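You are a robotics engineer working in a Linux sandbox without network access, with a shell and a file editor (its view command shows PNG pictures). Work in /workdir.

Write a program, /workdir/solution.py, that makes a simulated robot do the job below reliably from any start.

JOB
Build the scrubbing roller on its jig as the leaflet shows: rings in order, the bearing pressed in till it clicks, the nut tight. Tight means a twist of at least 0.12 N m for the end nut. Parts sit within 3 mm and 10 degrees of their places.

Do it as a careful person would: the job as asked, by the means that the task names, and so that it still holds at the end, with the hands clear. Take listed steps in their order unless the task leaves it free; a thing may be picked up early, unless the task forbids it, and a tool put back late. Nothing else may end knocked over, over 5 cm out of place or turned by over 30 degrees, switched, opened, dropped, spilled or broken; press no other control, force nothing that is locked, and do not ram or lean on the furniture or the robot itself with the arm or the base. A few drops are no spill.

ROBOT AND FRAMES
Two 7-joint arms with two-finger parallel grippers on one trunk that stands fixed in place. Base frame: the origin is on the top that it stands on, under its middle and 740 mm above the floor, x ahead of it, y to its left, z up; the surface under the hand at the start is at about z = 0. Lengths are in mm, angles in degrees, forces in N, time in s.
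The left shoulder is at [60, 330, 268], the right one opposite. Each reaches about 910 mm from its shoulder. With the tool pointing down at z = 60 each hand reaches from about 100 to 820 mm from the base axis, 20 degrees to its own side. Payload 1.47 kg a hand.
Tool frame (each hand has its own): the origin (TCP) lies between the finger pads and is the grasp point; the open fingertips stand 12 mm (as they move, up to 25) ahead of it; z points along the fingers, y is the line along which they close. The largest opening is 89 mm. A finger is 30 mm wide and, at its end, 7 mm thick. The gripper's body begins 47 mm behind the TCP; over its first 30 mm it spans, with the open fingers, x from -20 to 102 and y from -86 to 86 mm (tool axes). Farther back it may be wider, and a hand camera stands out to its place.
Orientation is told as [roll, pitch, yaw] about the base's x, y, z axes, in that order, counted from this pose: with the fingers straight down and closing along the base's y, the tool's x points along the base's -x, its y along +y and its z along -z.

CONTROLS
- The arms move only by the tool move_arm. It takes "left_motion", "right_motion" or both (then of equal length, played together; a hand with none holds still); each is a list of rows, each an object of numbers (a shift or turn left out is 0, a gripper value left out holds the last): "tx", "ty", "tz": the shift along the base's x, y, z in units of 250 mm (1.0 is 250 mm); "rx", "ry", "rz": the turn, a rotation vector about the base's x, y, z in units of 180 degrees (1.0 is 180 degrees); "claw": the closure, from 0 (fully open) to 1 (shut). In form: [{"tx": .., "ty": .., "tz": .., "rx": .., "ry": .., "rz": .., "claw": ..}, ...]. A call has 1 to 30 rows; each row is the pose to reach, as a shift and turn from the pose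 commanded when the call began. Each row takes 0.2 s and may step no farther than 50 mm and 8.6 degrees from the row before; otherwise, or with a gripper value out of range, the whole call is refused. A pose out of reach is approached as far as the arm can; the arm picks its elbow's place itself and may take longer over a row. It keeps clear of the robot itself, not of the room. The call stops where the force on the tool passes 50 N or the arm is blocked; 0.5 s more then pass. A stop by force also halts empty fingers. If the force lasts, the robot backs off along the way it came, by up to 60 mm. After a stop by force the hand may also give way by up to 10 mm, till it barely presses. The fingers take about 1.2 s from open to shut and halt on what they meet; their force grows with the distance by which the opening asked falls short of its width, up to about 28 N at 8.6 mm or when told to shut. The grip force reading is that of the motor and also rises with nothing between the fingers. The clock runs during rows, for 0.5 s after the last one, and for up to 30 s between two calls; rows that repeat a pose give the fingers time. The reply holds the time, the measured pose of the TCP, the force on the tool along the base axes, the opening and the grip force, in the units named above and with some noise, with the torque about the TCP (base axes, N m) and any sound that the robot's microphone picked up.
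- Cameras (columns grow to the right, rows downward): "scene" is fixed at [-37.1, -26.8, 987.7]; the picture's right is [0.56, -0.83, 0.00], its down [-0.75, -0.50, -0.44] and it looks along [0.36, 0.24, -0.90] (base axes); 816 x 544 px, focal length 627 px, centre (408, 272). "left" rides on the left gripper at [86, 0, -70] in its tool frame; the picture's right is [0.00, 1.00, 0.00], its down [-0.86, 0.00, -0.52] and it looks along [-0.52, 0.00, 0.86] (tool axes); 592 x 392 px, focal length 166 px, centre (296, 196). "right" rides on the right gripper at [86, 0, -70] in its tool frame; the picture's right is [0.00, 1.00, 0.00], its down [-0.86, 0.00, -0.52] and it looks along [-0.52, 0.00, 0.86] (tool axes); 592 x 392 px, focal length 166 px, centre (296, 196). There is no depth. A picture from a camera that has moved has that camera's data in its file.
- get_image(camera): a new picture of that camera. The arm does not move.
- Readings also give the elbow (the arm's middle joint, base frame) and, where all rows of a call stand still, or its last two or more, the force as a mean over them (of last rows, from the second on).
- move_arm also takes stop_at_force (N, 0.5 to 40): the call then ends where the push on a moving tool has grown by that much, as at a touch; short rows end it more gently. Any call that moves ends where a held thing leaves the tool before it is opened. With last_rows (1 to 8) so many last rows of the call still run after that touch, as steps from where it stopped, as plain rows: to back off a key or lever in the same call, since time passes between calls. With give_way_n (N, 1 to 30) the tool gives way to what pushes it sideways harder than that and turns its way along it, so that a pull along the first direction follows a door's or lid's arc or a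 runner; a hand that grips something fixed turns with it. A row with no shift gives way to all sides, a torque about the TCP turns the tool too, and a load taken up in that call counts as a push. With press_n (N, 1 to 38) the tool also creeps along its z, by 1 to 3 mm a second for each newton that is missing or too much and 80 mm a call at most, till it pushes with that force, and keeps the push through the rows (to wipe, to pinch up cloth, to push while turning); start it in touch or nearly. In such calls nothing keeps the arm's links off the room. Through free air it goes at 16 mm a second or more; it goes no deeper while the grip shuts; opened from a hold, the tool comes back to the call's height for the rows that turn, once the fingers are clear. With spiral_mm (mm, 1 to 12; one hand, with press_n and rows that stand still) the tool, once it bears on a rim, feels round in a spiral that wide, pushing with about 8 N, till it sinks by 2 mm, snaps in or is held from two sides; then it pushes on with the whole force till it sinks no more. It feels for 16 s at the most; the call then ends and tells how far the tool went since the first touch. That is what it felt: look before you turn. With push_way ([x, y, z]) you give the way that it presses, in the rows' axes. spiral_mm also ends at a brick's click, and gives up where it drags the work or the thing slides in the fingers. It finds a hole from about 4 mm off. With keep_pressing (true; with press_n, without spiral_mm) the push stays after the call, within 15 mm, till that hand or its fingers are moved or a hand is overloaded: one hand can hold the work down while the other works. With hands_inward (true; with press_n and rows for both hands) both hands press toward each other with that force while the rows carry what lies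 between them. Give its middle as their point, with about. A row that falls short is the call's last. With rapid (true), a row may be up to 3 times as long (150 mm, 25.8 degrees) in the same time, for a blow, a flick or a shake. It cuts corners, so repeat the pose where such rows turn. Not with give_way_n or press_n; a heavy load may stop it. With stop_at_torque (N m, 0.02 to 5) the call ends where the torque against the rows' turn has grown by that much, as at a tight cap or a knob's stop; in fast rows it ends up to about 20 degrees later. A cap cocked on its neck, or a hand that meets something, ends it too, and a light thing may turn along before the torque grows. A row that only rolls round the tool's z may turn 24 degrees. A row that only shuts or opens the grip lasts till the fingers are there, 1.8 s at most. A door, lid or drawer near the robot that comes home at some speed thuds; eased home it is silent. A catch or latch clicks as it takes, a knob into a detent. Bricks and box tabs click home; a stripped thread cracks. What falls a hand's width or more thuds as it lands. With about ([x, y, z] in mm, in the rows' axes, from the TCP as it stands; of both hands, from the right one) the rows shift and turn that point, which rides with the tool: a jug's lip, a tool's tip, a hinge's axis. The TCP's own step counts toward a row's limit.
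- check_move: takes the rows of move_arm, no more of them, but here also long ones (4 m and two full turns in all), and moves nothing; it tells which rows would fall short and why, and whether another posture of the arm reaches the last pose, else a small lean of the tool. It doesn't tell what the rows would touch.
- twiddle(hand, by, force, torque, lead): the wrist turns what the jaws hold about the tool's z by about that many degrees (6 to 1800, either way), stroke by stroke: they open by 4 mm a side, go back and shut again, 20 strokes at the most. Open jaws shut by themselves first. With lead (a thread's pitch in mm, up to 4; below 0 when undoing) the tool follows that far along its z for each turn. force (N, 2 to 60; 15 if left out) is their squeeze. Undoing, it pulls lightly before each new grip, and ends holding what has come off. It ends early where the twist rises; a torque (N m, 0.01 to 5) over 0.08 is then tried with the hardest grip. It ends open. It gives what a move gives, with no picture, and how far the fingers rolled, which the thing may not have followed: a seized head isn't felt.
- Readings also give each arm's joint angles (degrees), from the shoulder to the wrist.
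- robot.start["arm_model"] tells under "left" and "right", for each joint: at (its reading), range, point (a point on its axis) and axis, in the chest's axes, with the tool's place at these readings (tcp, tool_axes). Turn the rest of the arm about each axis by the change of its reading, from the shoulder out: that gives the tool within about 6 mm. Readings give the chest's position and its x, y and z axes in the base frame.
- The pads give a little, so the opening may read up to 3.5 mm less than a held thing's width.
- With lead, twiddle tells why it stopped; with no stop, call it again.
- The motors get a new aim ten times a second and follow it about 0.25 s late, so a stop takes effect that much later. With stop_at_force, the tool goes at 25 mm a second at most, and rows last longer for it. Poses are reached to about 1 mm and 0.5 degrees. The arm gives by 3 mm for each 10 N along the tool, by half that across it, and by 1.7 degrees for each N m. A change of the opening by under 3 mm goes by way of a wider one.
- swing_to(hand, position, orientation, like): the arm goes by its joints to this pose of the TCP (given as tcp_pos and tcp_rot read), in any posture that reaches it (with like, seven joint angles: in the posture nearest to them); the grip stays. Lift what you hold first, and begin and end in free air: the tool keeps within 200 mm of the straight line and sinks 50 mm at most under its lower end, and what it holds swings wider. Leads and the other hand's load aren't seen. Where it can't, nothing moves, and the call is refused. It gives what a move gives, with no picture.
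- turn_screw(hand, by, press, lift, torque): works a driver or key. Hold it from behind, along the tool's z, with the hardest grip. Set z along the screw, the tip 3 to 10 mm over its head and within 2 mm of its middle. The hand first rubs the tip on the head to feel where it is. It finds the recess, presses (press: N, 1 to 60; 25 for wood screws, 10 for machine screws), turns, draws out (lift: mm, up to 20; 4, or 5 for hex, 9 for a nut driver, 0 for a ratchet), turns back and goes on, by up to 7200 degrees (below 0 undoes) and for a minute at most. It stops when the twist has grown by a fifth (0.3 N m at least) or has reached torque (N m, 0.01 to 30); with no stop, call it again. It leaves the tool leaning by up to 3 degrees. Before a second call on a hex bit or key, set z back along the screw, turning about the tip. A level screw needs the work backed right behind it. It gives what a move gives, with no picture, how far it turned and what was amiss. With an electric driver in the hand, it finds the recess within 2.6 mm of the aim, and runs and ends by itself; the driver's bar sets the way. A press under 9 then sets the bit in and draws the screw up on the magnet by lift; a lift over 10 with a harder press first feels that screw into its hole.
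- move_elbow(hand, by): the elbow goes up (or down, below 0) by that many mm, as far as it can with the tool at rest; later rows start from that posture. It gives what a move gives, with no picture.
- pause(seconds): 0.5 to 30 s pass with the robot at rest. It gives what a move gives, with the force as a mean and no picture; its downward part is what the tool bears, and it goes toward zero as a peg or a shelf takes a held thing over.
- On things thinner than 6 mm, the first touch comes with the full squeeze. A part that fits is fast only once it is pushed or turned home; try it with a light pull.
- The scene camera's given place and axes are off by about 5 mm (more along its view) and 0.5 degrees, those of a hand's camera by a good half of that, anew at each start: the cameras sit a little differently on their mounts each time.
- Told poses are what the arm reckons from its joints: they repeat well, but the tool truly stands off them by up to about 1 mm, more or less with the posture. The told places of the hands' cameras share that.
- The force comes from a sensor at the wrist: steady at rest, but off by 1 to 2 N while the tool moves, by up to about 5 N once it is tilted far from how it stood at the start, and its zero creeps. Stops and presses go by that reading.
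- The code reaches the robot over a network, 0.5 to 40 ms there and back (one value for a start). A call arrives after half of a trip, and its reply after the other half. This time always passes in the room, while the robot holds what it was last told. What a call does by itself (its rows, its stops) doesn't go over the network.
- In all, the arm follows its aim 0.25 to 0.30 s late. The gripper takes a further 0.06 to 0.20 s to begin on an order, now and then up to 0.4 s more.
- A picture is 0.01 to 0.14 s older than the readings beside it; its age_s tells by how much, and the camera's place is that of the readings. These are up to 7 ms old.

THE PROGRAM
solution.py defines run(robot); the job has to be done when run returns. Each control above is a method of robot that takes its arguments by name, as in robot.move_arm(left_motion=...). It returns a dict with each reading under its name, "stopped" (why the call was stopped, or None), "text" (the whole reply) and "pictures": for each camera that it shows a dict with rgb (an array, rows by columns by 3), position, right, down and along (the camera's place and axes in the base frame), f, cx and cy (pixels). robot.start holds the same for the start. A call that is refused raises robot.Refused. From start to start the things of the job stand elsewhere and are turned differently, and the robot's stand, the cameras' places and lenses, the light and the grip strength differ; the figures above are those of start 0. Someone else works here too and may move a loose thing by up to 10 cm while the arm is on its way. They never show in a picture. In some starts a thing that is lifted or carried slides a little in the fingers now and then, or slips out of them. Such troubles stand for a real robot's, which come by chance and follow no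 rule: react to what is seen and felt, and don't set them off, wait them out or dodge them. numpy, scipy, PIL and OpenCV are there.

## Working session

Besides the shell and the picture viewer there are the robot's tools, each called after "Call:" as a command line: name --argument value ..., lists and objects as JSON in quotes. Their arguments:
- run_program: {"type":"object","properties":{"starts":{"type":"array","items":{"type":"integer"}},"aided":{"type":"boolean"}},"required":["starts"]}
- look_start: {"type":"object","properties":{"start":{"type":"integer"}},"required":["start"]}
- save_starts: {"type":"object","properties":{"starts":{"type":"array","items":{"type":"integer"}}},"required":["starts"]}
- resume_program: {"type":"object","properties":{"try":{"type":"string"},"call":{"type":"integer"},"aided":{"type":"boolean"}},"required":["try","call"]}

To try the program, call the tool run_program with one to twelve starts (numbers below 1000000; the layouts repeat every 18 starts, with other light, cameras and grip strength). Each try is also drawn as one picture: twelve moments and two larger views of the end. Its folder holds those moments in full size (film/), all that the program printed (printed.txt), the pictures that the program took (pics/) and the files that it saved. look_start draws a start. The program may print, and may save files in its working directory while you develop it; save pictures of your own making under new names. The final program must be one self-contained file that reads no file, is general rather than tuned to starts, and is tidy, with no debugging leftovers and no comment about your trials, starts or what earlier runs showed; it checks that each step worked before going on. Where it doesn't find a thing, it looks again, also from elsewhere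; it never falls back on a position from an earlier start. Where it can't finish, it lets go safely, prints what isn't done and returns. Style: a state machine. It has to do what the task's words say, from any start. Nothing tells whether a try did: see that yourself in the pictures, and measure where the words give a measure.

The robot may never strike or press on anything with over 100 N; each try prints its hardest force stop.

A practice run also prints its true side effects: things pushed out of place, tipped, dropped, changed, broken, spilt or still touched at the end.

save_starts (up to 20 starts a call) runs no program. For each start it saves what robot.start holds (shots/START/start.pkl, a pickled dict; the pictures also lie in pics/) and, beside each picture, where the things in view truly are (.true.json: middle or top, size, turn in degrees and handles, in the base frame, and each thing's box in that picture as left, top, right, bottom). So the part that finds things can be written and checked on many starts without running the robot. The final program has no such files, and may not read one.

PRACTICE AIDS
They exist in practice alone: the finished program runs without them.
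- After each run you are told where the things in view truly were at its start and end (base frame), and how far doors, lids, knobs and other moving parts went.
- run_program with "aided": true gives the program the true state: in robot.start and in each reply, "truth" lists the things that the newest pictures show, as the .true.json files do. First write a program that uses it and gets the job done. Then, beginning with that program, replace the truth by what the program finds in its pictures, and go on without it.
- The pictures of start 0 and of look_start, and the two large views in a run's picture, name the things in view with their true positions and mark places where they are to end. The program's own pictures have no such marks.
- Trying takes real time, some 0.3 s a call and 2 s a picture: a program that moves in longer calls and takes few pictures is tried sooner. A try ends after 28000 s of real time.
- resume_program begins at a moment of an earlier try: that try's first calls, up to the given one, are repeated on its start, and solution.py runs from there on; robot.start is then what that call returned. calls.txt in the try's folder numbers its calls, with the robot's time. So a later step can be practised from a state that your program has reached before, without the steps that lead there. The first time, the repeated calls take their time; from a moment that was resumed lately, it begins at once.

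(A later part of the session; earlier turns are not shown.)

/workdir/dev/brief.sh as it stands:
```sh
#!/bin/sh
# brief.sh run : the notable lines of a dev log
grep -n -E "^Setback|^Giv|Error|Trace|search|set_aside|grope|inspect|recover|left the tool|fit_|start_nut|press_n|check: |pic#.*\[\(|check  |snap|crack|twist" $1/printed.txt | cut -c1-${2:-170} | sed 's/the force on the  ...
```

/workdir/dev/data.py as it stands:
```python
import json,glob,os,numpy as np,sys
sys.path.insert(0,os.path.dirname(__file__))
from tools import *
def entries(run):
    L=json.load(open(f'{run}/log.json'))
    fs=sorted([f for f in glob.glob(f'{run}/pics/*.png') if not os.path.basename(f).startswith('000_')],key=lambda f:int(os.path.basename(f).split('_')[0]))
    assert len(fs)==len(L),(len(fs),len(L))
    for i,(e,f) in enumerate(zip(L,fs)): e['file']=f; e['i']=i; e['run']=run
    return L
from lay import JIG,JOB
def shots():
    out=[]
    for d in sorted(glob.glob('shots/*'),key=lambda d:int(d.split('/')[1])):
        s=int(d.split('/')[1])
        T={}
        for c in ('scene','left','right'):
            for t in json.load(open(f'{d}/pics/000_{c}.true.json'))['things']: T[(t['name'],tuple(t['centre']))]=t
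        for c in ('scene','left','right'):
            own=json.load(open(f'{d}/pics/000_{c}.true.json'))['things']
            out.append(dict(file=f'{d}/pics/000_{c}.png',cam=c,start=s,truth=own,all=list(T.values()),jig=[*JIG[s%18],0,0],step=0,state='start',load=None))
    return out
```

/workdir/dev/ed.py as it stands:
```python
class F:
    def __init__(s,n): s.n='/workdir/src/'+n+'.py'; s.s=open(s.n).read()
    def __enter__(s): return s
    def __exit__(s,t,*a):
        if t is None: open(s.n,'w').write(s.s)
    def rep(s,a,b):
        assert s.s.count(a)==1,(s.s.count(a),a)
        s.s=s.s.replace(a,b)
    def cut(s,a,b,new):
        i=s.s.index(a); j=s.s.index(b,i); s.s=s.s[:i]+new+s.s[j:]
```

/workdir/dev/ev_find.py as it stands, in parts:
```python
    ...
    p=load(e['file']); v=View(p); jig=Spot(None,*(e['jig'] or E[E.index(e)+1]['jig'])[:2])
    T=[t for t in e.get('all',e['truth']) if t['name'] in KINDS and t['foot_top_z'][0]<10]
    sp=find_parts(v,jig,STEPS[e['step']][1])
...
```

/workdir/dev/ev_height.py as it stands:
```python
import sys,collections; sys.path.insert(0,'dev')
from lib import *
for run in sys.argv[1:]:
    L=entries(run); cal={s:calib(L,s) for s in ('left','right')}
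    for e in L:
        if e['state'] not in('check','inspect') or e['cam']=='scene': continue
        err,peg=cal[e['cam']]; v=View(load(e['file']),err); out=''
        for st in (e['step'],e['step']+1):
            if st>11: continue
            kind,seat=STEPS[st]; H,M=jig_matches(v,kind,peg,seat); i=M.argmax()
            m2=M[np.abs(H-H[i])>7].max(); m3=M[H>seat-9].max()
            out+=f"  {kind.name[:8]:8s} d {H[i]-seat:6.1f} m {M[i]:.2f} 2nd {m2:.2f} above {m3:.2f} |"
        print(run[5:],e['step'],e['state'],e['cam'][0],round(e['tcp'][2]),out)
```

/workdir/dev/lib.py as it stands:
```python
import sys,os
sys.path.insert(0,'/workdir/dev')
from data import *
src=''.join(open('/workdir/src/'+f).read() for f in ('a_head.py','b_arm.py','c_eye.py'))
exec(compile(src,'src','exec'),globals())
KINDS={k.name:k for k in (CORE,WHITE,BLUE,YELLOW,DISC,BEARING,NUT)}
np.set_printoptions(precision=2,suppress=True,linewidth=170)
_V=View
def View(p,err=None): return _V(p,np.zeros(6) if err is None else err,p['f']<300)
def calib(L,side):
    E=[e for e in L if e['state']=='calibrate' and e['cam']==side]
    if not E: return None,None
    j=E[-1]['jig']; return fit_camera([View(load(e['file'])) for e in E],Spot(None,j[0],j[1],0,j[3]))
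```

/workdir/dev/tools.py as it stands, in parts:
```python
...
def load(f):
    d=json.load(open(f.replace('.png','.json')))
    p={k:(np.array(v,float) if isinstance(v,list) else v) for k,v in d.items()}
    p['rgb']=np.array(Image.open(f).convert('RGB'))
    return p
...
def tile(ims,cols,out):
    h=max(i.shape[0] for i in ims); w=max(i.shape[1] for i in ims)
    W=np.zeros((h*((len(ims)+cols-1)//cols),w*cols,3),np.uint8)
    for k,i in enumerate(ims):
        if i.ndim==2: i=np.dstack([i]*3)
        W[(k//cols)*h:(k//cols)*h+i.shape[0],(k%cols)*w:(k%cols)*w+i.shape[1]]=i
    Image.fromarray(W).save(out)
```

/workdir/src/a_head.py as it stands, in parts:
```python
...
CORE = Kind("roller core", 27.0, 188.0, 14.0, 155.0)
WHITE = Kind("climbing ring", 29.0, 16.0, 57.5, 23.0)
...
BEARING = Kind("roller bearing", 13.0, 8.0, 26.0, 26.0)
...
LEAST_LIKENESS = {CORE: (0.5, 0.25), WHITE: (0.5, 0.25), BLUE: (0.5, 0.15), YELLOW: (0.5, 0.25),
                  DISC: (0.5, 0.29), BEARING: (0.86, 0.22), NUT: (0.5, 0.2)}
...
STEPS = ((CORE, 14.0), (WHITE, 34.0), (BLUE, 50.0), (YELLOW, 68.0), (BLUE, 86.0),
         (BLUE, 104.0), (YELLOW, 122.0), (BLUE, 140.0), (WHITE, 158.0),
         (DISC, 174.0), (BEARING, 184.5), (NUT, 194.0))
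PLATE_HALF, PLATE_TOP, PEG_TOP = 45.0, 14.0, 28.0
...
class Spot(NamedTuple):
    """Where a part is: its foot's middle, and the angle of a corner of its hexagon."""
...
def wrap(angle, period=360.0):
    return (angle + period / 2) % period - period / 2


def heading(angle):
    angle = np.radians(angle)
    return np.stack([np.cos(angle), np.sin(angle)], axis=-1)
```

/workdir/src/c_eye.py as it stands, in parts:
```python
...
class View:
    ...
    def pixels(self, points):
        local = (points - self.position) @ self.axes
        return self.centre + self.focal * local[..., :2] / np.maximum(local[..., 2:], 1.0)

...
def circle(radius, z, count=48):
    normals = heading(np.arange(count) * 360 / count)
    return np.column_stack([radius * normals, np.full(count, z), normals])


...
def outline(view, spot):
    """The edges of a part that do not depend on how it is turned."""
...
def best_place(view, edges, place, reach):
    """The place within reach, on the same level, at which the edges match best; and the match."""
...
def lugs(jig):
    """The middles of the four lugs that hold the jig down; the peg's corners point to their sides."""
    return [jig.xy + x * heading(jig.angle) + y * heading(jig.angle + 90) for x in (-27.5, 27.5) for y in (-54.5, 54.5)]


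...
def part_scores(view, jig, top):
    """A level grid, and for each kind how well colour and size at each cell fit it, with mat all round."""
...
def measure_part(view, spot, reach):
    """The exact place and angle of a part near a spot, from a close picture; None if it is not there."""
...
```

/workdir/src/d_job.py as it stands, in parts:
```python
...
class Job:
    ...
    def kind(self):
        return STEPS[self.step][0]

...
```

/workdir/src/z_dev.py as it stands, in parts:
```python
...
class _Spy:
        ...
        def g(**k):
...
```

```bash
cd /workdir; for r in 21 29 18; do echo == $r; dev/brief.sh runs/019_start$r 140 | grep -v "check  \|press_n"; done
```

```text
== 21
71:    pic#18 right [([-0.1, 0.1, 61.8], 0, -2)]
72:[0] fit_core  [2.6, -1.3, 0.0, 179.4, 299.8, 50.6] 
91:Setback: the climbing ring is not under the hand.
92:[1] recover   
108:[1] set_aside   
130:    pic#29 right [([-0.0, -1.1, 14.6], 0, 13)]
131:[1] fit_ring  [0.5, -0.5, 0.0, 132.9, 299.8, 50.6] 
158:    pic#35 right [([-0.6, -0.4, 14.6], 0, -8)]
159:[2] fit_ring  [-0.5, -0.9, 0.0, 169.5, 299.8, 50.6] 
186:    pic#41 left [([0.5, -0.1, 14.0], 0, 9)]
187:[3] fit_ring  [-1.3, 0.3, 0.0, -111.4, 299.3, 50.1] 
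219:    pic#48 right [([-1.4, -0.4, 14.2], 0, -1)]
220:[4] fit_ring  [-0.7, -0.9, 0.0, 176.3, 299.8, 50.6] 
247:    pic#54 left [([0.5, 0.4, 14.0], 0, 4)]
248:[5] fit_ring  [-1.3, 0.2, 0.0, -112.8, 299.3, 50.1] 
271:[6] set_aside   
293:    pic#62 right [([-0.3, -1.0, 13.3], 0, 20)]
294:[6] fit_ring  [-0.2, -0.6, 0.0, 138.0, 299.8, 50.6] 
320:    pic#68 right [([-1.5, -0.6, 14.2], 0, -1)]
321:[7] fit_ring  [-1.4, -1.1, 0.0, 178.7, 299.8, 50.6] 
348:    pic#74 right [([-0.0, -0.1, 14.7], 0, -14)]
349:[8] fit_ring  [-0.0, -0.8, 0.0, 168.4, 299.8, 50.6] 
376:    pic#80 right [([-0.3, -0.4, 16.7], 0, -13)]
377:[9] fit_disc  [-0.2, -0.2, 0.0, 96.3, 299.8, 50.6] 
396:Setback: the roller bearing is no longer where it was.
397:[10] recover   
406:Setback: the roller bearing is no longer where it was.
407:[10] recover   
427:    pic#90 right [([-1.5, 0.1, 21.7], 0, 30)]
428:[10] fit_bearing  [-1.9, -0.7, 0.0, 130.9, 300.0, 50.0] 
464:    pic#96 right [([0.7, 0.2, 18.7], 1, -28)]
465:[11] start_nut  [-1.2, 1.0, 0.0, 2.0, 300.0, 50.6] 
472:    746 r [300.4, 49.9, 223.4] [-0.4, -0.7, 118.7] F [-0.1, 0.2, -0.1] gap 40.0 {'by': 900, 'force': 15, 'lead': 1.25, 'torque': 0.2} ['
== 29
31:Setback: the roller core is no longer where it was.
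32:[0] recover   
36:[0] search   
74:Setback: the roller core is no longer where it was.
75:[0] recover   
79:[0] search   
117:Setback: the roller core is no longer where it was.
118:[0] recover   
122:[0] search   
160:[0] grope   
164:[0] set_aside   
189:    pic#60 right [([2.0, 0.2, 61.2], 0, 1)]
190:[0] fit_core  [1.5, 0.2, 0.0, 177.7, 348.8, -300.7] 
205:Setback: the climbing ring is no longer where it was.
206:[1] recover   
228:    pic#68 right [([0.2, 0.1, 15.3], 0, -11)]
229:[1] fit_ring  [-0.3, 1.0, 0.0, -126.9, 348.8, -300.7] 
251:[2] set_aside   
273:    pic#76 right [([0.8, 0.6, 14.3], 0, 8)]
274:[2] fit_ring  [-1.1, 0.2, 0.0, 188.3, 348.8, -300.7] 
300:    pic#82 right [([-1.2, -0.5, 13.4], 0, 26)]
301:[3] fit_ring  [-3.2, 0.7, 0.0, 209.0, 348.8, -300.7] 
323:[4] set_aside   
345:    pic#90 right [([1.9, -0.3, 14.4], 0, -27)]
346:[4] fit_ring  [0.0, 0.2, 0.0, -148.4, 348.8, -300.7] 
373:    pic#96 right [([0.2, 0.2, 14.5], 0, -26)]
374:[5] fit_ring  [-1.0, 0.5, 0.0, -144.8, 348.8, -300.7] 
401:    pic#102 right [([-0.2, 0.2, 14.3], 0, -6)]
402:[6] fit_ring  [-0.3, 0.8, 0.0, -125.2, 348.8, -300.7] 
428:    pic#108 right [([1.2, -0.6, 13.9], 0, 13)]
429:[7] fit_ring  [0.6, 0.2, 0.0, 192.6, 348.8, -300.7] 
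455:    pic#114 right [([1.1, 0.5, 14.7], 0, 8)]
456:[8] fit_ring  [-0.3, 0.3, 0.0, 187.9, 348.8, -300.7] 
478:[9] set_aside   
500:    pic#122 right [([0.7, 0.4, 16.2], 0, -29)]
501:[9] fit_disc  [-1.7, 0.8, 0.0, -173.3, 348.8, -300.7] 
518:Setback: the roller bearing is no longer where it was.
519:[10] recover   
528:Setback: the roller bearing is no longer where it was.
529:[10] recover   
540:Setback: the hand met something on its way to the roller bearing.
541:[10] recover   
551:Setback: the roller bearing is no longer where it was.
552:[10] recover   
572:    pic#136 right [([1.5, -0.5, 21.4], 0, 15)]
573:[10] fit_bearing  [0.2, 0.0, 0.0, 176.9, 348.0, -300.5] 
609:    pic#142 right [([-0.2, -0.3, 19.0], 1, 23)]
610:[11] start_nut  [-0.5, -1.1, 0.0, 54.2, 349.2, -299.1] 
616:    862 r [350.8, -300.1, 223.2] [-0.8, 0.1, 77.4] F [-0.6, 0.3, 0.3] gap 41.6 {'by': 900, 'force': 15, 'lead': 1.25, 'torque': 0.2} ['f
== 18
64:    pic#16 right [([-0.6, 0.2, 60.7], 0, 0)]
65:[0] fit_core  [2.6, 0.6, 0.0, 120.9, 350.8, 199.7] 
94:    pic#22 left [([0.2, -0.4, 14.6], 0, -8)]
95:[1] fit_ring  [-0.2, -1.0, 0.0, -130.7, 350.1, 200.6] 
124:    pic#28 right [([0.1, -0.2, 14.3], 0, 30)]
125:[2] fit_ring  [-0.4, 0.9, 0.0, 150.5, 350.8, 199.7] 
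148:[3] set_aside   
170:    pic#36 left [([-0.6, -0.2, 14.1], 0, 18)]
171:[3] fit_ring  [-1.0, -1.5, 0.0, -102.6, 350.1, 200.6] 
197:    pic#42 left [([0.5, -0.4, 14.0], 0, 29)]
198:[4] fit_ring  [0.6, -1.0, 0.0, 208.0, 350.1, 200.6] 
219:[5] set_aside   
241:    pic#50 left [([-0.3, -0.3, 14.6], 0, 21)]
242:[5] fit_ring  [-0.7, -0.8, 0.0, -99.0, 350.1, 200.6] 
272:    pic#57 left [([0.7, 0.3, 13.9], 0, -6)]
273:[6] fit_ring  [0.3, -1.4, 0.0, -130.5, 350.1, 200.6] 
299:    pic#63 left [([1.2, -0.3, 13.9], 0, -23)]
300:[7] fit_ring  [0.7, -1.1, 0.0, -142.8, 350.1, 200.6] 
327:[8] set_aside   
349:    pic#72 right [([-0.1, -0.5, 14.5], 0, 5)]
350:[8] fit_ring  [-0.9, 0.7, 0.0, 126.6, 350.8, 199.7] 
378:    pic#78 left [([-0.4, -0.3, 16.7], 0, 24)]
379:[9] fit_disc  [0.2, -1.0, 0.0, -179.8, 350.1, 200.6] 
394:Setback: the roller bearing is no longer where it was.
395:[10] recover   
404:Setback: the roller bearing is no longer where it was.
405:[10] recover   
425:    pic#88 left [([1.0, -0.5, 21.5], 0, -6)]
426:[10] fit_bearing  [-0.2, -1.2, 0.0, -141.5, 350.3, 201.0] 
433:    585 l [350.0, 200.2, 218.2] [-0.3, 0.0, 141.5] F [-0.3, 0.0, 0.2] gap 14.8 {'stop_at_force': 4.0} ['heard: snap', 'stopped in row 9 
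460:    pic#94 left [([0.3, 0.3, 18.2], 0, 21)]
461:[11] start_nut  [0.6, 0.1, 0.0, 83.8, 349.1, 199.4] 
467:    756 l [349.9, 200.0, 220.1] [0.2, -0.2, 52.4] F [0.1, 0.3, -0.2] gap 41.2 {'by': 900, 'force': 15, 'lead': 1.25, 'torque': 0.2} ['fi
```

```bash
cd /workdir; python dev/ev_height.py runs/019_start* | cut -c5-
```

```text
start18 0 check r 258   roller c d    0.5 m 0.31 2nd 0.25 above 0.31 |  climbing d   14.0 m 0.26 2nd 0.24 above 0.26 |
start18 0 inspect r 258   roller c d    1.0 m 0.32 2nd 0.25 above 0.32 |  climbing d   11.0 m 0.24 2nd 0.22 above 0.24 |
start18 1 check l 159   climbing d   -1.5 m 0.49 2nd 0.28 above 0.49 |  blue bru d  -18.5 m 0.27 2nd 0.20 above 0.18 |
start18 1 inspect l 258   climbing d    1.5 m 0.43 2nd 0.42 above 0.43 |  blue bru d  113.5 m 0.32 2nd 0.26 above 0.32 |
start18 2 check r 159   blue bru d   -1.0 m 0.47 2nd 0.29 above 0.47 |  yellow b d  -19.0 m 0.17 2nd 0.14 above 0.14 |
start18 2 inspect r 257   blue bru d   -6.0 m 0.43 2nd 0.39 above 0.43 |  yellow b d  -19.5 m 0.16 2nd 0.14 above 0.14 |
start18 3 check l 159   yellow b d   -1.5 m 0.57 2nd 0.27 above 0.57 |  blue bru d  -19.5 m 0.25 2nd 0.15 above 0.15 |
start18 3 inspect l 258   yellow b d   -2.0 m 0.53 2nd 0.39 above 0.53 |  blue bru d  -20.0 m 0.25 2nd 0.17 above 0.14 |
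start18 4 check l 159   blue bru d   -1.0 m 0.49 2nd 0.24 above 0.49 |  blue bru d  -19.0 m 0.49 2nd 0.22 above 0.16 |
start18 4 inspect l 258   blue bru d   -0.5 m 0.52 2nd 0.40 above 0.52 |  blue bru d  -18.0 m 0.52 2nd 0.36 above 0.30 |
start18 5 check l 159   blue bru d   -2.0 m 0.52 2nd 0.21 above 0.52 |  yellow b d  -20.0 m 0.21 2nd 0.13 above 0.13 |
start18 5 inspect l 258   blue bru d   -1.0 m 0.55 2nd 0.40 above 0.55 |  yellow b d  -21.0 m 0.22 2nd 0.15 above 0.15 |
start18 6 check l 159   yellow b d   -1.5 m 0.55 2nd 0.17 above 0.55 |  blue bru d  -19.0 m 0.24 2nd 0.15 above 0.15 |
start18 6 inspect l 258   yellow b d   -2.5 m 0.60 2nd 0.36 above 0.60 |  blue bru d  -20.5 m 0.23 2nd 0.17 above 0.17 |
start18 7 check l 164   blue bru d   -0.5 m 0.47 2nd 0.19 above 0.47 |  climbing d  -19.0 m 0.21 2nd 0.14 above 0.14 |
start18 7 inspect l 258   blue bru d   -0.5 m 0.63 2nd 0.34 above 0.63 |  climbing d  -20.5 m 0.29 2nd 0.22 above 0.22 |
start18 8 check r 182   climbing d    0.5 m 0.40 2nd 0.15 above 0.40 |  end disc d  -15.5 m 0.22 2nd 0.11 above 0.11 |
start18 8 inspect r 258   climbing d    1.0 m 0.56 2nd 0.32 above 0.56 |  end disc d    0.0 m 0.23 2nd 0.23 above 0.23 |
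start18 9 check l 199   end disc d    0.5 m 0.48 2nd 0.26 above 0.48 |  roller b d    3.0 m 0.30 2nd 0.28 above 0.30 |
start18 9 inspect l 258   end disc d    0.0 m 0.53 2nd 0.41 above 0.53 |  roller b d    4.0 m 0.41 2nd 0.32 above 0.41 |
start18 10 check l 248   roller b d   -0.5 m 0.61 2nd 0.41 above 0.61 |  end nut  d  -17.0 m 0.55 2nd 0.34 above 0.34 |
start18 10 inspect l 258   roller b d   -1.0 m 0.62 2nd 0.45 above 0.62 |  end nut  d  -17.0 m 0.53 2nd 0.36 above 0.34 |
start18 11 check l 220   end nut  d    1.0 m 0.59 2nd 0.23 above 0.59 |
start21 0 check r 258   roller c d    0.0 m 0.55 2nd 0.27 above 0.55 |  climbing d  148.0 m 0.23 2nd 0.23 above 0.23 |
start21 0 inspect r 258   roller c d    0.0 m 0.54 2nd 0.29 above 0.54 |  climbing d  147.5 m 0.23 2nd 0.23 above 0.23 |
start21 1 check r 159   climbing d   -0.5 m 0.43 2nd 0.29 above 0.43 |  blue bru d  -17.0 m 0.23 2nd 0.20 above 0.19 |
start21 1 inspect r 258   climbing d    1.5 m 0.43 2nd 0.37 above 0.43 |  blue bru d  -16.5 m 0.28 2nd 0.23 above 0.22 |
start21 2 check r 159   blue bru d   -1.5 m 0.50 2nd 0.30 above 0.50 |  yellow b d  -19.5 m 0.17 2nd 0.17 above 0.17 |
start21 2 inspect r 258   blue bru d   -7.5 m 0.50 2nd 0.44 above 0.50 |  yellow b d  -21.5 m 0.21 2nd 0.16 above 0.16 |
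start21 3 check l 159   yellow b d   -1.5 m 0.54 2nd 0.28 above 0.54 |  blue bru d  -18.0 m 0.18 2nd 0.12 above 0.12 |
start21 3 inspect l 258   yellow b d   -4.5 m 0.52 2nd 0.40 above 0.52 |  blue bru d  -20.0 m 0.20 2nd 0.13 above 0.12 |
start21 4 check r 159   blue bru d   -1.0 m 0.55 2nd 0.28 above 0.55 |  blue bru d  -19.0 m 0.54 2nd 0.27 above 0.18 |
start21 4 inspect r 258   blue bru d   -3.0 m 0.53 2nd 0.41 above 0.53 |  blue bru d  -21.5 m 0.52 2nd 0.39 above 0.23 |
start21 5 check l 159   blue bru d   -0.5 m 0.51 2nd 0.19 above 0.51 |  yellow b d  -18.0 m 0.16 2nd 0.14 above 0.14 |
start21 5 inspect l 258   blue bru d   -1.0 m 0.51 2nd 0.34 above 0.51 |  yellow b d  -19.5 m 0.12 2nd 0.11 above 0.11 |
start21 6 check r 160   yellow b d   -0.5 m 0.46 2nd 0.22 above 0.46 |  blue bru d    9.5 m 0.21 2nd 0.19 above 0.21 |
start21 6 inspect r 258   yellow b d   -1.5 m 0.58 2nd 0.38 above 0.58 |  blue bru d  -19.5 m 0.25 2nd 0.16 above 0.16 |
start21 7 check r 164   blue bru d   -0.5 m 0.51 2nd 0.16 above 0.51 |  climbing d  -17.0 m 0.18 2nd 0.13 above 0.13 |
start21 7 inspect r 258   blue bru d   -3.0 m 0.59 2nd 0.42 above 0.59 |  climbing d  -23.0 m 0.29 2nd 0.18 above 0.18 |
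start21 8 check r 182   climbing d    0.0 m 0.35 2nd 0.15 above 0.35 |  end disc d  -16.5 m 0.21 2nd 0.11 above 0.11 |
start21 8 inspect r 258   climbing d   -0.5 m 0.54 2nd 0.30 above 0.54 |  end disc d    2.0 m 0.24 2nd 0.24 above 0.24 |
start21 9 check r 197   end disc d    0.5 m 0.44 2nd 0.21 above 0.44 |  roller b d    2.5 m 0.29 2nd 0.23 above 0.29 |
start21 9 inspect r 256   end disc d    0.0 m 0.46 2nd 0.38 above 0.46 |  roller b d    4.5 m 0.42 2nd 0.31 above 0.42 |
start21 10 check r 247   roller b d   -0.5 m 0.66 2nd 0.38 above 0.66 |  end nut  d  -17.0 m 0.50 2nd 0.33 above 0.33 |
start21 10 inspect r 258   roller b d    0.0 m 0.67 2nd 0.42 above 0.67 |  end nut  d  -18.0 m 0.49 2nd 0.39 above 0.35 |
start21 11 check r 223   end nut  d    1.5 m 0.56 2nd 0.21 above 0.56 |
start29 0 check r 258   roller c d    0.0 m 0.42 2nd 0.27 above 0.42 |  climbing d   10.5 m 0.22 2nd 0.21 above 0.22 |
start29 0 inspect r 258   roller c d    0.5 m 0.42 2nd 0.26 above 0.42 |  climbing d   14.5 m 0.21 2nd 0.20 above 0.21 |
start29 1 check r 159   climbing d    0.5 m 0.44 2nd 0.29 above 0.44 |  blue bru d  -16.5 m 0.23 2nd 0.23 above 0.23 |
start29 1 inspect r 259   climbing d    4.0 m 0.41 2nd 0.41 above 0.41 |  blue bru d  139.0 m 0.28 2nd 0.25 above 0.28 |
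start29 2 check r 159   blue bru d   -1.0 m 0.51 2nd 0.34 above 0.51 |  yellow b d  -18.5 m 0.17 2nd 0.15 above 0.15 |
start29 2 inspect r 258   blue bru d   -5.5 m 0.46 2nd 0.40 above 0.46 |  yellow b d  117.0 m 0.21 2nd 0.17 above 0.21 |
start29 3 check r 159   yellow b d   -1.5 m 0.51 2nd 0.26 above 0.51 |  blue bru d  -19.5 m 0.20 2nd 0.15 above 0.15 |
start29 3 inspect r 258   yellow b d   -2.5 m 0.53 2nd 0.43 above 0.53 |  blue bru d  -19.0 m 0.21 2nd 0.16 above 0.13 |
start29 4 check r 159   blue bru d    0.5 m 0.45 2nd 0.25 above 0.45 |  blue bru d  -17.5 m 0.45 2nd 0.25 above 0.21 |
start29 4 inspect r 258   blue bru d    1.0 m 0.49 2nd 0.36 above 0.49 |  blue bru d  -17.0 m 0.48 2nd 0.34 above 0.31 |
start29 5 check r 159   blue bru d   -1.5 m 0.45 2nd 0.20 above 0.45 |  yellow b d  -19.5 m 0.14 2nd 0.13 above 0.13 |
start29 5 inspect r 258   blue bru d   -0.5 m 0.47 2nd 0.35 above 0.47 |  yellow b d  -20.5 m 0.15 2nd 0.14 above 0.13 |
start29 6 check r 159   yellow b d   -1.5 m 0.49 2nd 0.17 above 0.49 |  blue bru d  -18.5 m 0.21 2nd 0.12 above 0.12 |
start29 6 inspect r 258   yellow b d   -2.5 m 0.60 2nd 0.36 above 0.60 |  blue bru d  -19.5 m 0.23 2nd 0.13 above 0.13 |
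start29 7 check r 164   blue bru d   -1.0 m 0.49 2nd 0.15 above 0.49 |  climbing d  -19.5 m 0.19 2nd 0.15 above 0.14 |
start29 7 inspect r 257   blue bru d   -0.5 m 0.59 2nd 0.33 above 0.59 |  climbing d  -21.0 m 0.26 2nd 0.23 above 0.23 |
start29 8 check r 182   climbing d   -0.5 m 0.35 2nd 0.14 above 0.35 |  end disc d  -16.0 m 0.22 2nd 0.13 above 0.13 |
start29 8 inspect r 258   climbing d    0.5 m 0.54 2nd 0.31 above 0.54 |  end disc d  -20.5 m 0.25 2nd 0.24 above 0.24 |
start29 9 check r 199   end disc d    1.0 m 0.44 2nd 0.23 above 0.44 |  roller b d    2.5 m 0.28 2nd 0.25 above 0.28 |
start29 9 inspect r 256   end disc d   -0.5 m 0.49 2nd 0.34 above 0.49 |  roller b d    4.0 m 0.42 2nd 0.27 above 0.42 |
start29 10 check r 248   roller b d    0.5 m 0.60 2nd 0.35 above 0.60 |  end nut  d  -16.0 m 0.45 2nd 0.29 above 0.29 |
start29 10 inspect r 258   roller b d    0.5 m 0.62 2nd 0.39 above 0.62 |  end nut  d  -16.0 m 0.45 2nd 0.31 above 0.31 |
start29 11 check r 223   end nut  d    1.0 m 0.55 2nd 0.24 above 0.55 |
```

```bash
cd /workdir; cat > dev/why.py <<'E'
import sys; sys.path.insert(0,'dev')
from lib import *
ims=[]
for run in sys.argv[1:]:
    L=entries(run); cal={s:calib(L,s)[0] for s in ('left','right')}
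    for e,n in zip(L,L[1:]):
        if n['state']=='recover' and e['state']!='recover':
            p=load(e['file']); v=View(p,cal.get(e['cam'])); kind,seat=STEPS[e['step']]; jig=Spot(None,*e['jig'])
            tg=e['target']; g,S=part_scores(v,jig,seat); near=np.linalg.norm(g[...,:2]-tg[:2],axis=2)<30
            sc=S[kind]*near; xy=g[np.unravel_index(sc.argmax(),sc.shape)][:2] if sc.max()>0 else np.array(tg[:2])
            _,m=best_place(v,outline(v,Spot(kind,*xy)),np.array([*xy,0]),7)
            T=[t['centre'] for t in e['truth'] or [] if t['name']==kind.name]
            print(run[5:],e['i'],e['state'],kind.name,np.round(tg[:2]),'score %.2f match %.2f'%(sc.max(),m),{k.name[:9]:round(float((S[k]*near).max()),2) for k in S if k is not kind and (S[k]*near).max()>0.4},T,e['rot'])
            im=top(p,[*tg[:2],8],90,0.9); cv2.putText(im,f"{run[-2:]} #{e['i']}",(1,12),0,0.45,(255,0,255)); ims.append(im)
tile(ims,7,'v/m.png')
E
python dev/why.py runs/019_start*
```

```text
019_start18 81 approach roller bearing [315. 157.] score 0.85 match 0.42 {} [[477.0, 154.0, 4.0]] [-0.2, 0.2, 176.0]
019_start18 83 approach roller bearing [382. 242.] score 0.59 match 0.21 {} [[477.0, 154.0, 4.0]] [0.3, -0.3, 179.8]
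019_start21 22 close_in climbing ring [438. -74.] score 0.00 match 0.02 {} [[466.0, -7.0, 8.0], [395.0, -259.0, 8.0]] [-0.1, 0.0, -25.6]
019_start21 83 approach roller bearing [335.  11.] score 0.55 match 0.19 {} [[153.0, 152.0, 4.0]] [-0.2, 0.1, -174.2]
019_start21 85 approach roller bearing [332.  93.] score 0.55 match 0.18 {} [[153.0, 152.0, 4.0]] [0.0, -22.0, -122.9]
019_start29 7 approach roller core [ 465. -243.] score 0.96 match 0.23 {'roller be': 0.48, 'end disc': 0.7} [[469.0, -243.0, 94.0]] [0.0, 0.0, -167.6]
019_start29 23 approach roller core [ 468. -243.] score 0.96 match 0.25 {'roller be': 0.44, 'end disc': 0.7} [[469.0, -243.0, 94.0]] [0.2, 0.2, -168.1]
019_start29 39 approach roller core [ 468. -243.] score 0.96 match 0.25 {'roller be': 0.46, 'end disc': 0.69} [[469.0, -243.0, 94.0]] [-0.2, 0.0, -168.0]
019_start29 63 approach climbing ring [ 312. -318.] score 0.06 match 0.17 {'roller be': 0.67} [[133.0, -135.0, 8.0], [294.0, -185.0, 8.0]] [-0.1, -0.1, 167.7]
019_start29 125 approach roller bearing [ 320. -341.] score 0.57 match 0.27 {'end nut': 0.45} [[425.0, -408.0, 4.0]] [0.0, -0.2, 42.5]
019_start29 127 approach roller bearing [ 318. -258.] score 0.81 match 0.33 {} [[425.0, -408.0, 4.0]] [0.2, 0.2, -179.3]
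019_start29 129 approach roller bearing [ 380. -343.] score 0.88 match 0.32 {} [[425.0, -408.0, 4.0]] [0.0, 0.0, -107.3]
019_start29 131 approach roller bearing [ 380. -343.] score 0.57 match 0.22 {} [[425.0, -408.0, 4.0]] [0.1, -0.1, 177.8]
```

View /workdir/v/m.png

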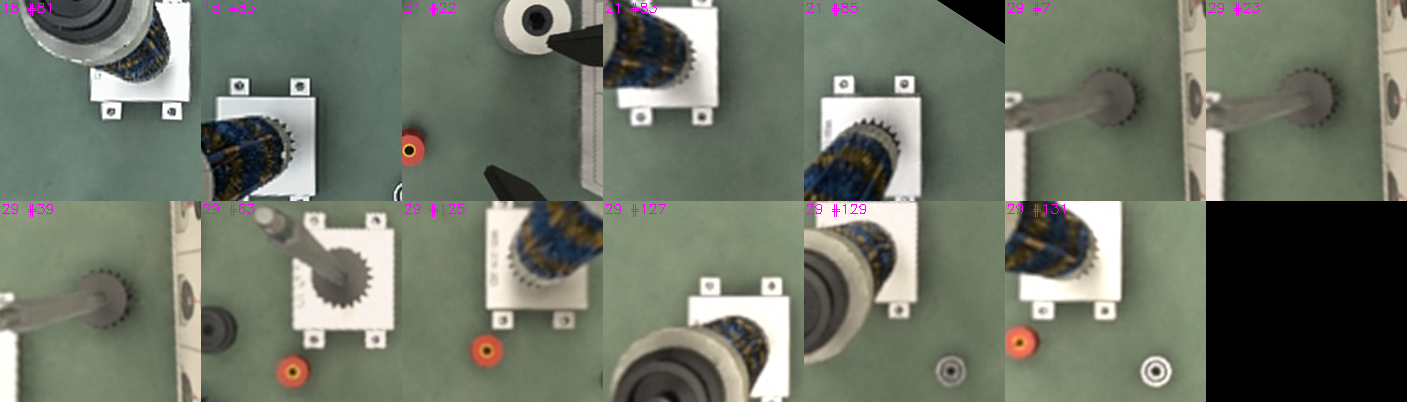

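```bash
cd /workdir; cat > dev/ev_measure.py <<'E'
import sys,time,collections; sys.path.insert(0,'dev')
from lib import *
R=collections.defaultdict(list); rng=np.random.default_rng(0)
for run in sys.argv[1:]:
    L=entries(run); err={s:calib(L,s)[0] for s in ('left','right')}
    for e in L:
        if e['state'] not in('close_in','line_up') or not e['truth']: continue
        kind=STEPS[e['step']][0]; v=View(load(e['file']),err[e['cam']]); tcp=np.array(e['tcp'])
        ts=[t for t in e['truth'] if t['name']==kind.name]
        if not ts: continue
        t=min(ts,key=lambda t:math.dist(t['centre'],tcp))
        if math.dist(t['centre'][:2],tcp[:2])>30: continue
        z=tcp[2]-kind.hold if e['state']=='line_up' else 0
        sp=Spot(kind,*(t['centre'][:2]+rng.uniform(-6,6,2)),z)
        _,m=best_place(v,outline(v,sp),np.array(sp[1:4]),12)
        s=measure_part(v,sp,12)
        if s is None: print('none',run,e['i'],kind.name,m); continue
        d=s.xy-t['centre'][:2]; y=e['rot'][2]
        tag=(kind.name,'hand' if z else 'low' if tcp[2]<kind.hold+10 else 'hover', 'lean' if abs(e['rot'][1])>5 else '')
        sp=Spot(kind,*(t['centre'][:2]+45*heading(y+180+rng.uniform(-60,60))),z)
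        _,m0=best_place(v,outline(v,sp),np.array(sp[1:4]),12)
        R[tag].append([d@heading(y),d@heading(y+90),wrap(s.angle-t['yaw'],60),m,m0])
        if kind is CORE: print(run[5:],e['i'],tag[1],np.array(R[tag][-1]))
for k in sorted(R):
    a=np.array(R[k]); print(k,len(a),'mean',a.mean(0)[:3],'max',np.abs(a).max(0)[:3],'match min %.2f med %.2f off max %.2f'%(a[:,3].min(),np.median(a[:,3]),a[:,4].max()))
E
python dev/ev_measure.py runs/018_start7 runs/019_start* runs/016_start0 | grep -v "^016.* \(low\|hover\)"
cat > dev/x.py <<'E'
import sys; sys.path.insert(0,'dev')
from lib import *
ims=[]
for run in ['runs/018_start7','runs/019_start21','runs/019_start29','runs/019_start18']:
    L=entries(run)
    E=[e for e in L if e['step']==0 and e['state'] in('close_in','line_up')][-3:]
    for e in E:
        v=View(load(e['file']),calib(L,e['cam'])[0]); t=[t for t in e['truth'] if t['name']=='roller core'][0]
        sp=Spot(CORE,*t['centre'][:2],t['centre'][2]-94); ed=outline(v,sp); P=v.pixels(ed[:,:3]+sp[1:4])
        c=v.pixels(np.array([*sp.xy,sp.z+20])).astype(int); x0,y0=c[0]-35,c[1]-30
        im=cv2.resize(gam(v.rgb[y0:y0+75,x0:x0+70]),None,fx=4,fy=4,interpolation=cv2.INTER_CUBIC)
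        for p in P: cv2.circle(im,tuple(((p-[x0,y0]+0.5)*4).astype(int)),1,(255,0,255),-1)
        ims.append(im)
tile(ims,6,'v/m.png')
E
python dev/x.py
```

```text
018_start7 14 hover [-0.33  0.07 -6.    0.36  0.09]
018_start7 15 low [-0.57 -0.16 -5.    0.44  0.15]
018_start7 16 hand [-1.96  0.87  6.    0.4   0.28]
019_start18 14 hover [-0.08  1.08  6.    0.29  0.16]
019_start18 15 low [-0.99  1.44  4.    0.36  0.07]
019_start18 16 hand [-3.35  0.3   7.    0.39  0.17]
019_start21 14 hover [ 1.21 -0.71 -1.    0.3   0.13]
019_start21 15 low [ 0.41 -1.   -1.    0.36  0.13]
019_start21 16 low [ 0.73 -0.84 -4.    0.38  0.13]
019_start21 17 low [ 0.64 -0.6   0.    0.37  0.12]
019_start21 18 hand [-2.24 -0.84  0.    0.42  0.16]
019_start29 57 hover [ 1.54  0.24 -9.    0.3   0.1 ]
019_start29 58 low [ 1.86  0.62 -2.    0.38  0.07]
019_start29 59 low [ 1.48  0.19 -3.    0.4   0.11]
019_start29 60 hand [ 0.61 -0.07  4.    0.39  0.25]
016_start0 31 hand [-0.11  1.1   4.    0.43  0.3 ]
('blue brush ring', 'hand', '') 20 mean [ 0.55 -0.1  -0.05] max [2.03 1.33 4.  ] match min 0.44 med 0.49 off max 0.25
('blue brush ring', 'hover', '') 20 mean [ 0.25 -0.14  0.35] max [1.61 0.93 4.  ] match min 0.47 med 0.54 off max 0.26
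('blue brush ring', 'hover', 'lean') 4 mean [-0.43  0.29 -0.75] max [1.23 1.48 2.  ] match min 0.53 med 0.55 off max 0.24
('blue brush ring', 'low', '') 20 mean [ 0.71 -0.16 -0.25] max [2.1  1.16 3.  ] match min 0.38 med 0.50 off max 0.24
('climbing ring', 'hand', '') 10 mean [0.57 0.01 0.8 ] max [1.61 1.14 4.  ] match min 0.48 med 0.49 off max 0.13
('climbing ring', 'hover', '') 10 mean [ 0.26 -0.34  0.1 ] max [0.9  1.14 2.  ] match min 0.66 med 0.69 off max 0.09
('climbing ring', 'hover', 'lean') 2 mean [-0.82 -0.14  0.5 ] max [1.19 0.18 2.  ] match min 0.65 med 0.67 off max 0.09
('climbing ring', 'low', '') 10 mean [ 0.66 -0.27 -0.2 ] max [1.38 1.44 3.  ] match min 0.60 med 0.62 off max 0.13
('end disc', 'hand', '') 5 mean [  0.34  -0.21 -12.  ] max [ 2.2   0.83 30.  ] match min 0.42 med 0.45 off max 0.21
('end disc', 'hover', '') 5 mean [-0.41  0.04  6.8 ] max [ 1.54  1.43 19.  ] match min 0.43 med 0.49 off max 0.07
('end disc', 'hover', 'lean') 1 mean [-0.02  0.29  4.  ] max [0.02 0.29 4.  ] match min 0.51 med 0.51 off max 0.06
('end disc', 'low', '') 5 mean [-0.22  0.41  6.8 ] max [ 0.63  1.38 19.  ] match min 0.40 med 0.48 off max 0.10
('end nut', 'hand', '') 5 mean [  0.56   0.1  -16.6 ] max [ 1.97  0.82 30.  ] match min 0.53 med 0.56 off max 0.44
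('end nut', 'hover', '') 5 mean [  0.05  -0.15 -15.8 ] max [ 0.5  1.  30. ] match min 0.54 med 0.59 off max 0.05
('end nut', 'low', '') 5 mean [  0.64   0.01 -15.8 ] max [ 0.93  0.95 30.  ] match min 0.48 med 0.60 off max 0.15
('roller bearing', 'hand', '') 5 mean [ 0.82 -0.32 -1.2 ] max [ 1.41  0.93 29.  ] match min 0.50 med 0.61 off max 0.34
('roller bearing', 'hover', '') 5 mean [ 0.14 -0.04  7.4 ] max [ 1.28  1.21 13.  ] match min 0.63 med 0.76 off max 0.05
('roller bearing', 'low', '') 5 mean [ 0.56 -0.16  7.4 ] max [ 1.45  0.82 13.  ] match min 0.64 med 0.73 off max 0.12
('roller core', 'hand', '') 5 mean [-1.41  0.27  4.2 ] max [3.35 1.1  7.  ] match min 0.39 med 0.40 off max 0.30
('roller core', 'hover', '') 10 mean [0.2  0.49 0.5 ] max [1.54 1.08 9.  ] match min 0.29 med 0.34 off max 0.17
('roller core', 'low', '') 13 mean [0.05 0.27 0.08] max [1.86 1.44 5.  ] match min 0.36 med 0.41 off max 0.15
('yellow brush ring', 'hand', '') 10 mean [ 0.78 -0.03 -0.5 ] max [2.02 1.75 4.  ] match min 0.45 med 0.51 off max 0.22
('yellow brush ring', 'hover', '') 10 mean [ 0.07 -0.23  0.1 ] max [1.05 0.88 3.  ] match min 0.51 med 0.58 off max 0.26
('yellow brush ring', 'hover', 'lean') 20 mean [-0.89 -0.29  1.45] max [1.84 0.95 3.  ] match min 0.57 med 0.58 off max 0.28
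('yellow brush ring', 'low', '') 10 mean [ 0.53 -0.2   0.7 ] max [1.68 0.98 4.  ] match min 0.45 med 0.52 off max 0.26
```

View /workdir/v/m.png

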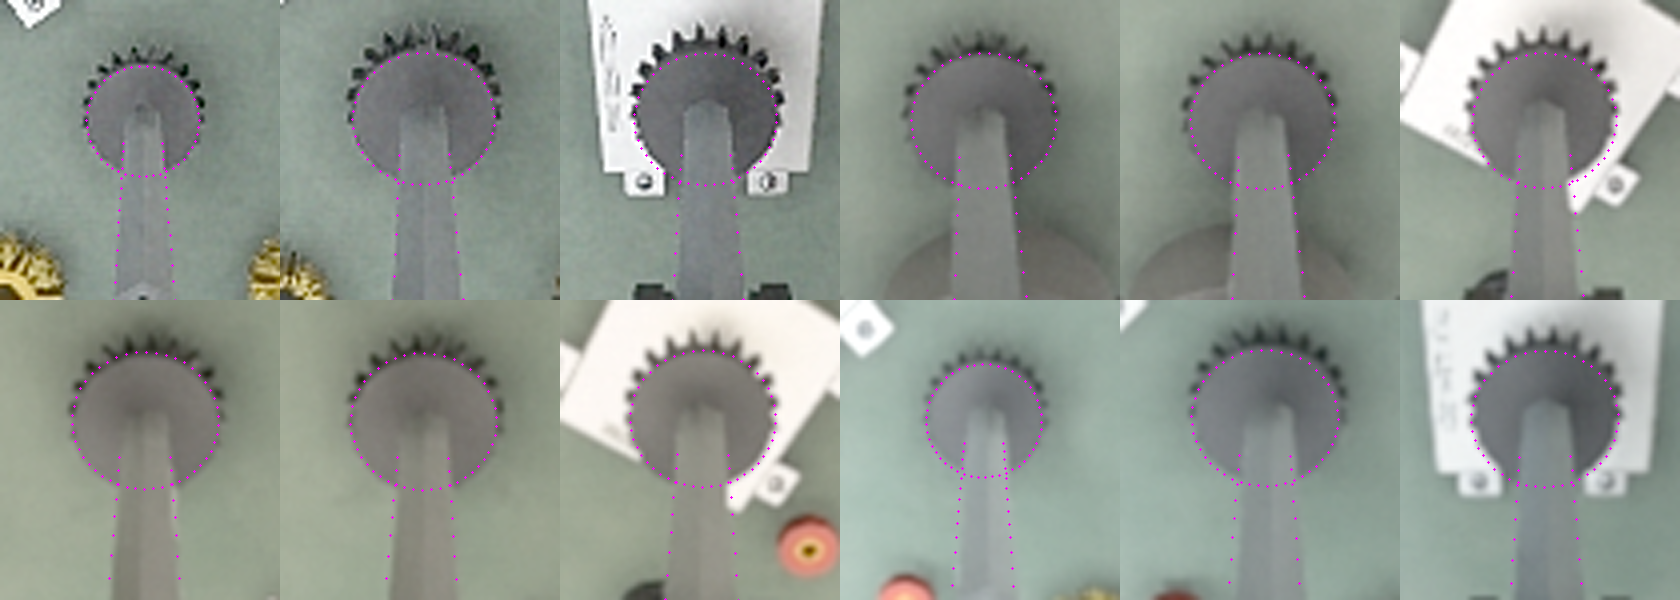

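```bash
cd /workdir; python - <<'E'
import sys; sys.path.insert(0,'dev')
from ed import F
with F('c_eye') as f:
    f.cut('''    for lug in lugs(jig):
        scores[BEARING]''','    in_range','''    along, across = (np.abs((grid[..., :2] - jig.xy) @ heading(jig.angle + turn)) for turn in (0, 90))
    scores[BEARING] *= (along > PLATE_HALF + 8) | (across > PLATE_HALF + 23)  # or it is a corner or a lug
    scores[WHITE] *= np.maximum(along, across) > PLATE_HALF + 5
''')
    f.rep('(0.25 if spot.kind is CORE else 0.33)','(0.21 if spot.kind is CORE else 0.32)')
E
cat > dev/ev_coarse.py <<'E'
import sys,time,collections; sys.path.insert(0,'dev')
from lib import *
from multiprocessing import Pool
def work(run):
    out=[]; L=entries(run); err={s:calib(L,s)[0] for s in ('left','right')}
    for e in L:
        if not(e['state'] in('survey','search','approach','calibrate','recover','inspect') and (e['cam']=='scene' or e['tcp'][2]>200) and e['truth']): continue
        p=load(e['file']); v=View(p,err.get(e['cam'])); jig=Spot(None,*(e['jig'] or L[e['i']+1]['jig']))
        st=min(e['step']+(e['state']=='inspect'),11)
        T=[t for t in e['truth'] if t['name'] in KINDS and t['foot_top_z'][0]<10]
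        grid,scores=part_scores(v,jig,STEPS[st][1])
        for kind,score in scores.items():
            while score.max()>0.45:
                spot=Spot(kind,*grid[np.unravel_index(score.argmax(),score.shape)][:2])
                pl,m=best_place(v,outline(v,spot),np.array(spot[1:4]),7)
                t=min(T,key=lambda t:math.dist(t['centre'][:2],spot.xy),default=None); d=math.dist(t['centre'][:2],spot.xy) if t else 99
                cls='true' if d<25 and t['name']==kind.name else 'other' if d<25 else 'false'
                out.append((kind.name,cls,float(score.max()),float(m),d,math.dist(t['centre'][:2],pl[:2]) if t else 99,e['file'],spot.xy,e['cam']))
                score[np.linalg.norm(grid[...,:2]-spot.xy,axis=2)<kind.radius+12]=0
    return out
R=sum(Pool(2).map(work,sys.argv[1:]),[]); ims=[]
for k in KINDS:
    a=np.array([r[2:6] for r in R if r[0]==k and r[1]=='true' and r[8]!='scene'])
    print(k,len(a),'score',np.percentile(a[:,0],[1,5,25]),'match',np.percentile(a[:,1],[0,1,5,25]),'d',np.percentile(a[:,2],[50,95]),np.percentile(a[:,3],[50,95]))
    a=np.array([r[2:6] for r in R if r[0]==k and r[1]=='true' and r[8]=='scene'])
    print('   scene',len(a),'min score %.2f match %.2f'%(a[:,0].min(),a[:,1].min()))
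    ls,lm=LEAST_LIKENESS[KINDS[k]]
    for c in('false','other'):
        B=sorted([r for r in R if r[0]==k and r[1]==c],key=lambda r:-min(r[2]/ls,r[3]/lm))
        print('  ',c,len(B),[(round(r[2],2),round(r[3],2)) for r in B[:9]])
        for r in B[:4]:
            im=top(load(r[6]),[*r[7],11],60,1.0); cv2.putText(im,f"{k[-7:]} {r[2]:.2f} {r[3]:.2f}",(1,10),0,0.35,(255,0,255)); ims.append(im)
tile(ims,12,'v/bad.png')
E
python dev/ev_coarse.py runs/018_start7 runs/019_start*
```

```text
roller core 47 score [0.64 0.69 0.94] match [0.23 0.24 0.25 0.29] d [ 1.57 12.55] [ 1.73 11.91]
   scene 7 min score 0.96 match 0.33
   false 18 [(0.47, 0.24), (0.45, 0.21), (0.47, 0.2), (0.52, 0.16), (0.48, 0.16), (0.52, 0.16), (0.53, 0.16), (0.52, 0.16), (0.48, 0.15)]
   other 13 [(0.53, 0.43), (0.59, 0.26), (0.61, 0.26), (0.62, 0.25), (0.62, 0.25), (0.49, 0.32), (0.49, 0.33), (0.48, 0.37), (0.66, 0.24)]
climbing ring 117 score [0.62 0.73 1.  ] match [0.47 0.48 0.52 0.73] d [4.39 9.86] [1.56 4.28]
   scene 14 min score 1.00 match 0.67
   false 0 []
   other 0 []
blue brush ring 254 score [0.51 0.61 1.  ] match [0.21 0.27 0.36 0.49] d [ 2.49 16.03] [ 2.53 20.4 ]
   scene 27 min score 0.93 match 0.55
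   false 0 []
   other 0 []
yellow brush ring 119 score [0.53 0.62 1.  ] match [0.22 0.28 0.4  0.59] d [ 2.13 16.09] [ 2.21 22.47]
   scene 14 min score 0.99 match 0.66
   false 0 []
   other 0 []
end disc 59 score [0.51 0.64 0.89] match [0.24 0.24 0.35 0.44] d [ 2.65 14.95] [1.77 5.33]
   scene 7 min score 0.85 match 0.43
   false 32 [(0.66, 0.28), (0.54, 0.28), (0.64, 0.27), (0.64, 0.27), (0.47, 0.27), (0.65, 0.24), (0.66, 0.22), (0.58, 0.22), (0.5, 0.21)]
   other 58 [(0.64, 0.34), (0.61, 0.33), (0.65, 0.32), (0.48, 0.31), (0.49, 0.28), (0.5, 0.27), (0.46, 0.29), (0.51, 0.26), (0.65, 0.26)]
roller bearing 123 score [0.73 0.97 1.  ] match [0.24 0.26 0.3  0.4 ] d [2.27 3.67] [1.5  7.24]
   scene 7 min score 0.99 match 0.47
   false 379 [(0.92, 0.37), (0.89, 0.35), (0.88, 0.36), (0.87, 0.44), (0.85, 0.31), (0.85, 0.31), (0.82, 0.27), (0.82, 0.32), (0.82, 0.42)]
   other 211 [(0.96, 0.41), (0.83, 0.34), (0.7, 0.3), (0.7, 0.26), (0.68, 0.21), (0.67, 0.29), (0.67, 0.24), (0.67, 0.26), (0.65, 0.25)]
end nut 124 score [0.48 0.88 1.  ] match [0.25 0.28 0.39 0.55] d [ 5.51 10.04] [1.64 4.02]
   scene 7 min score 1.00 match 0.63
   false 0 []
   other 0 []
```

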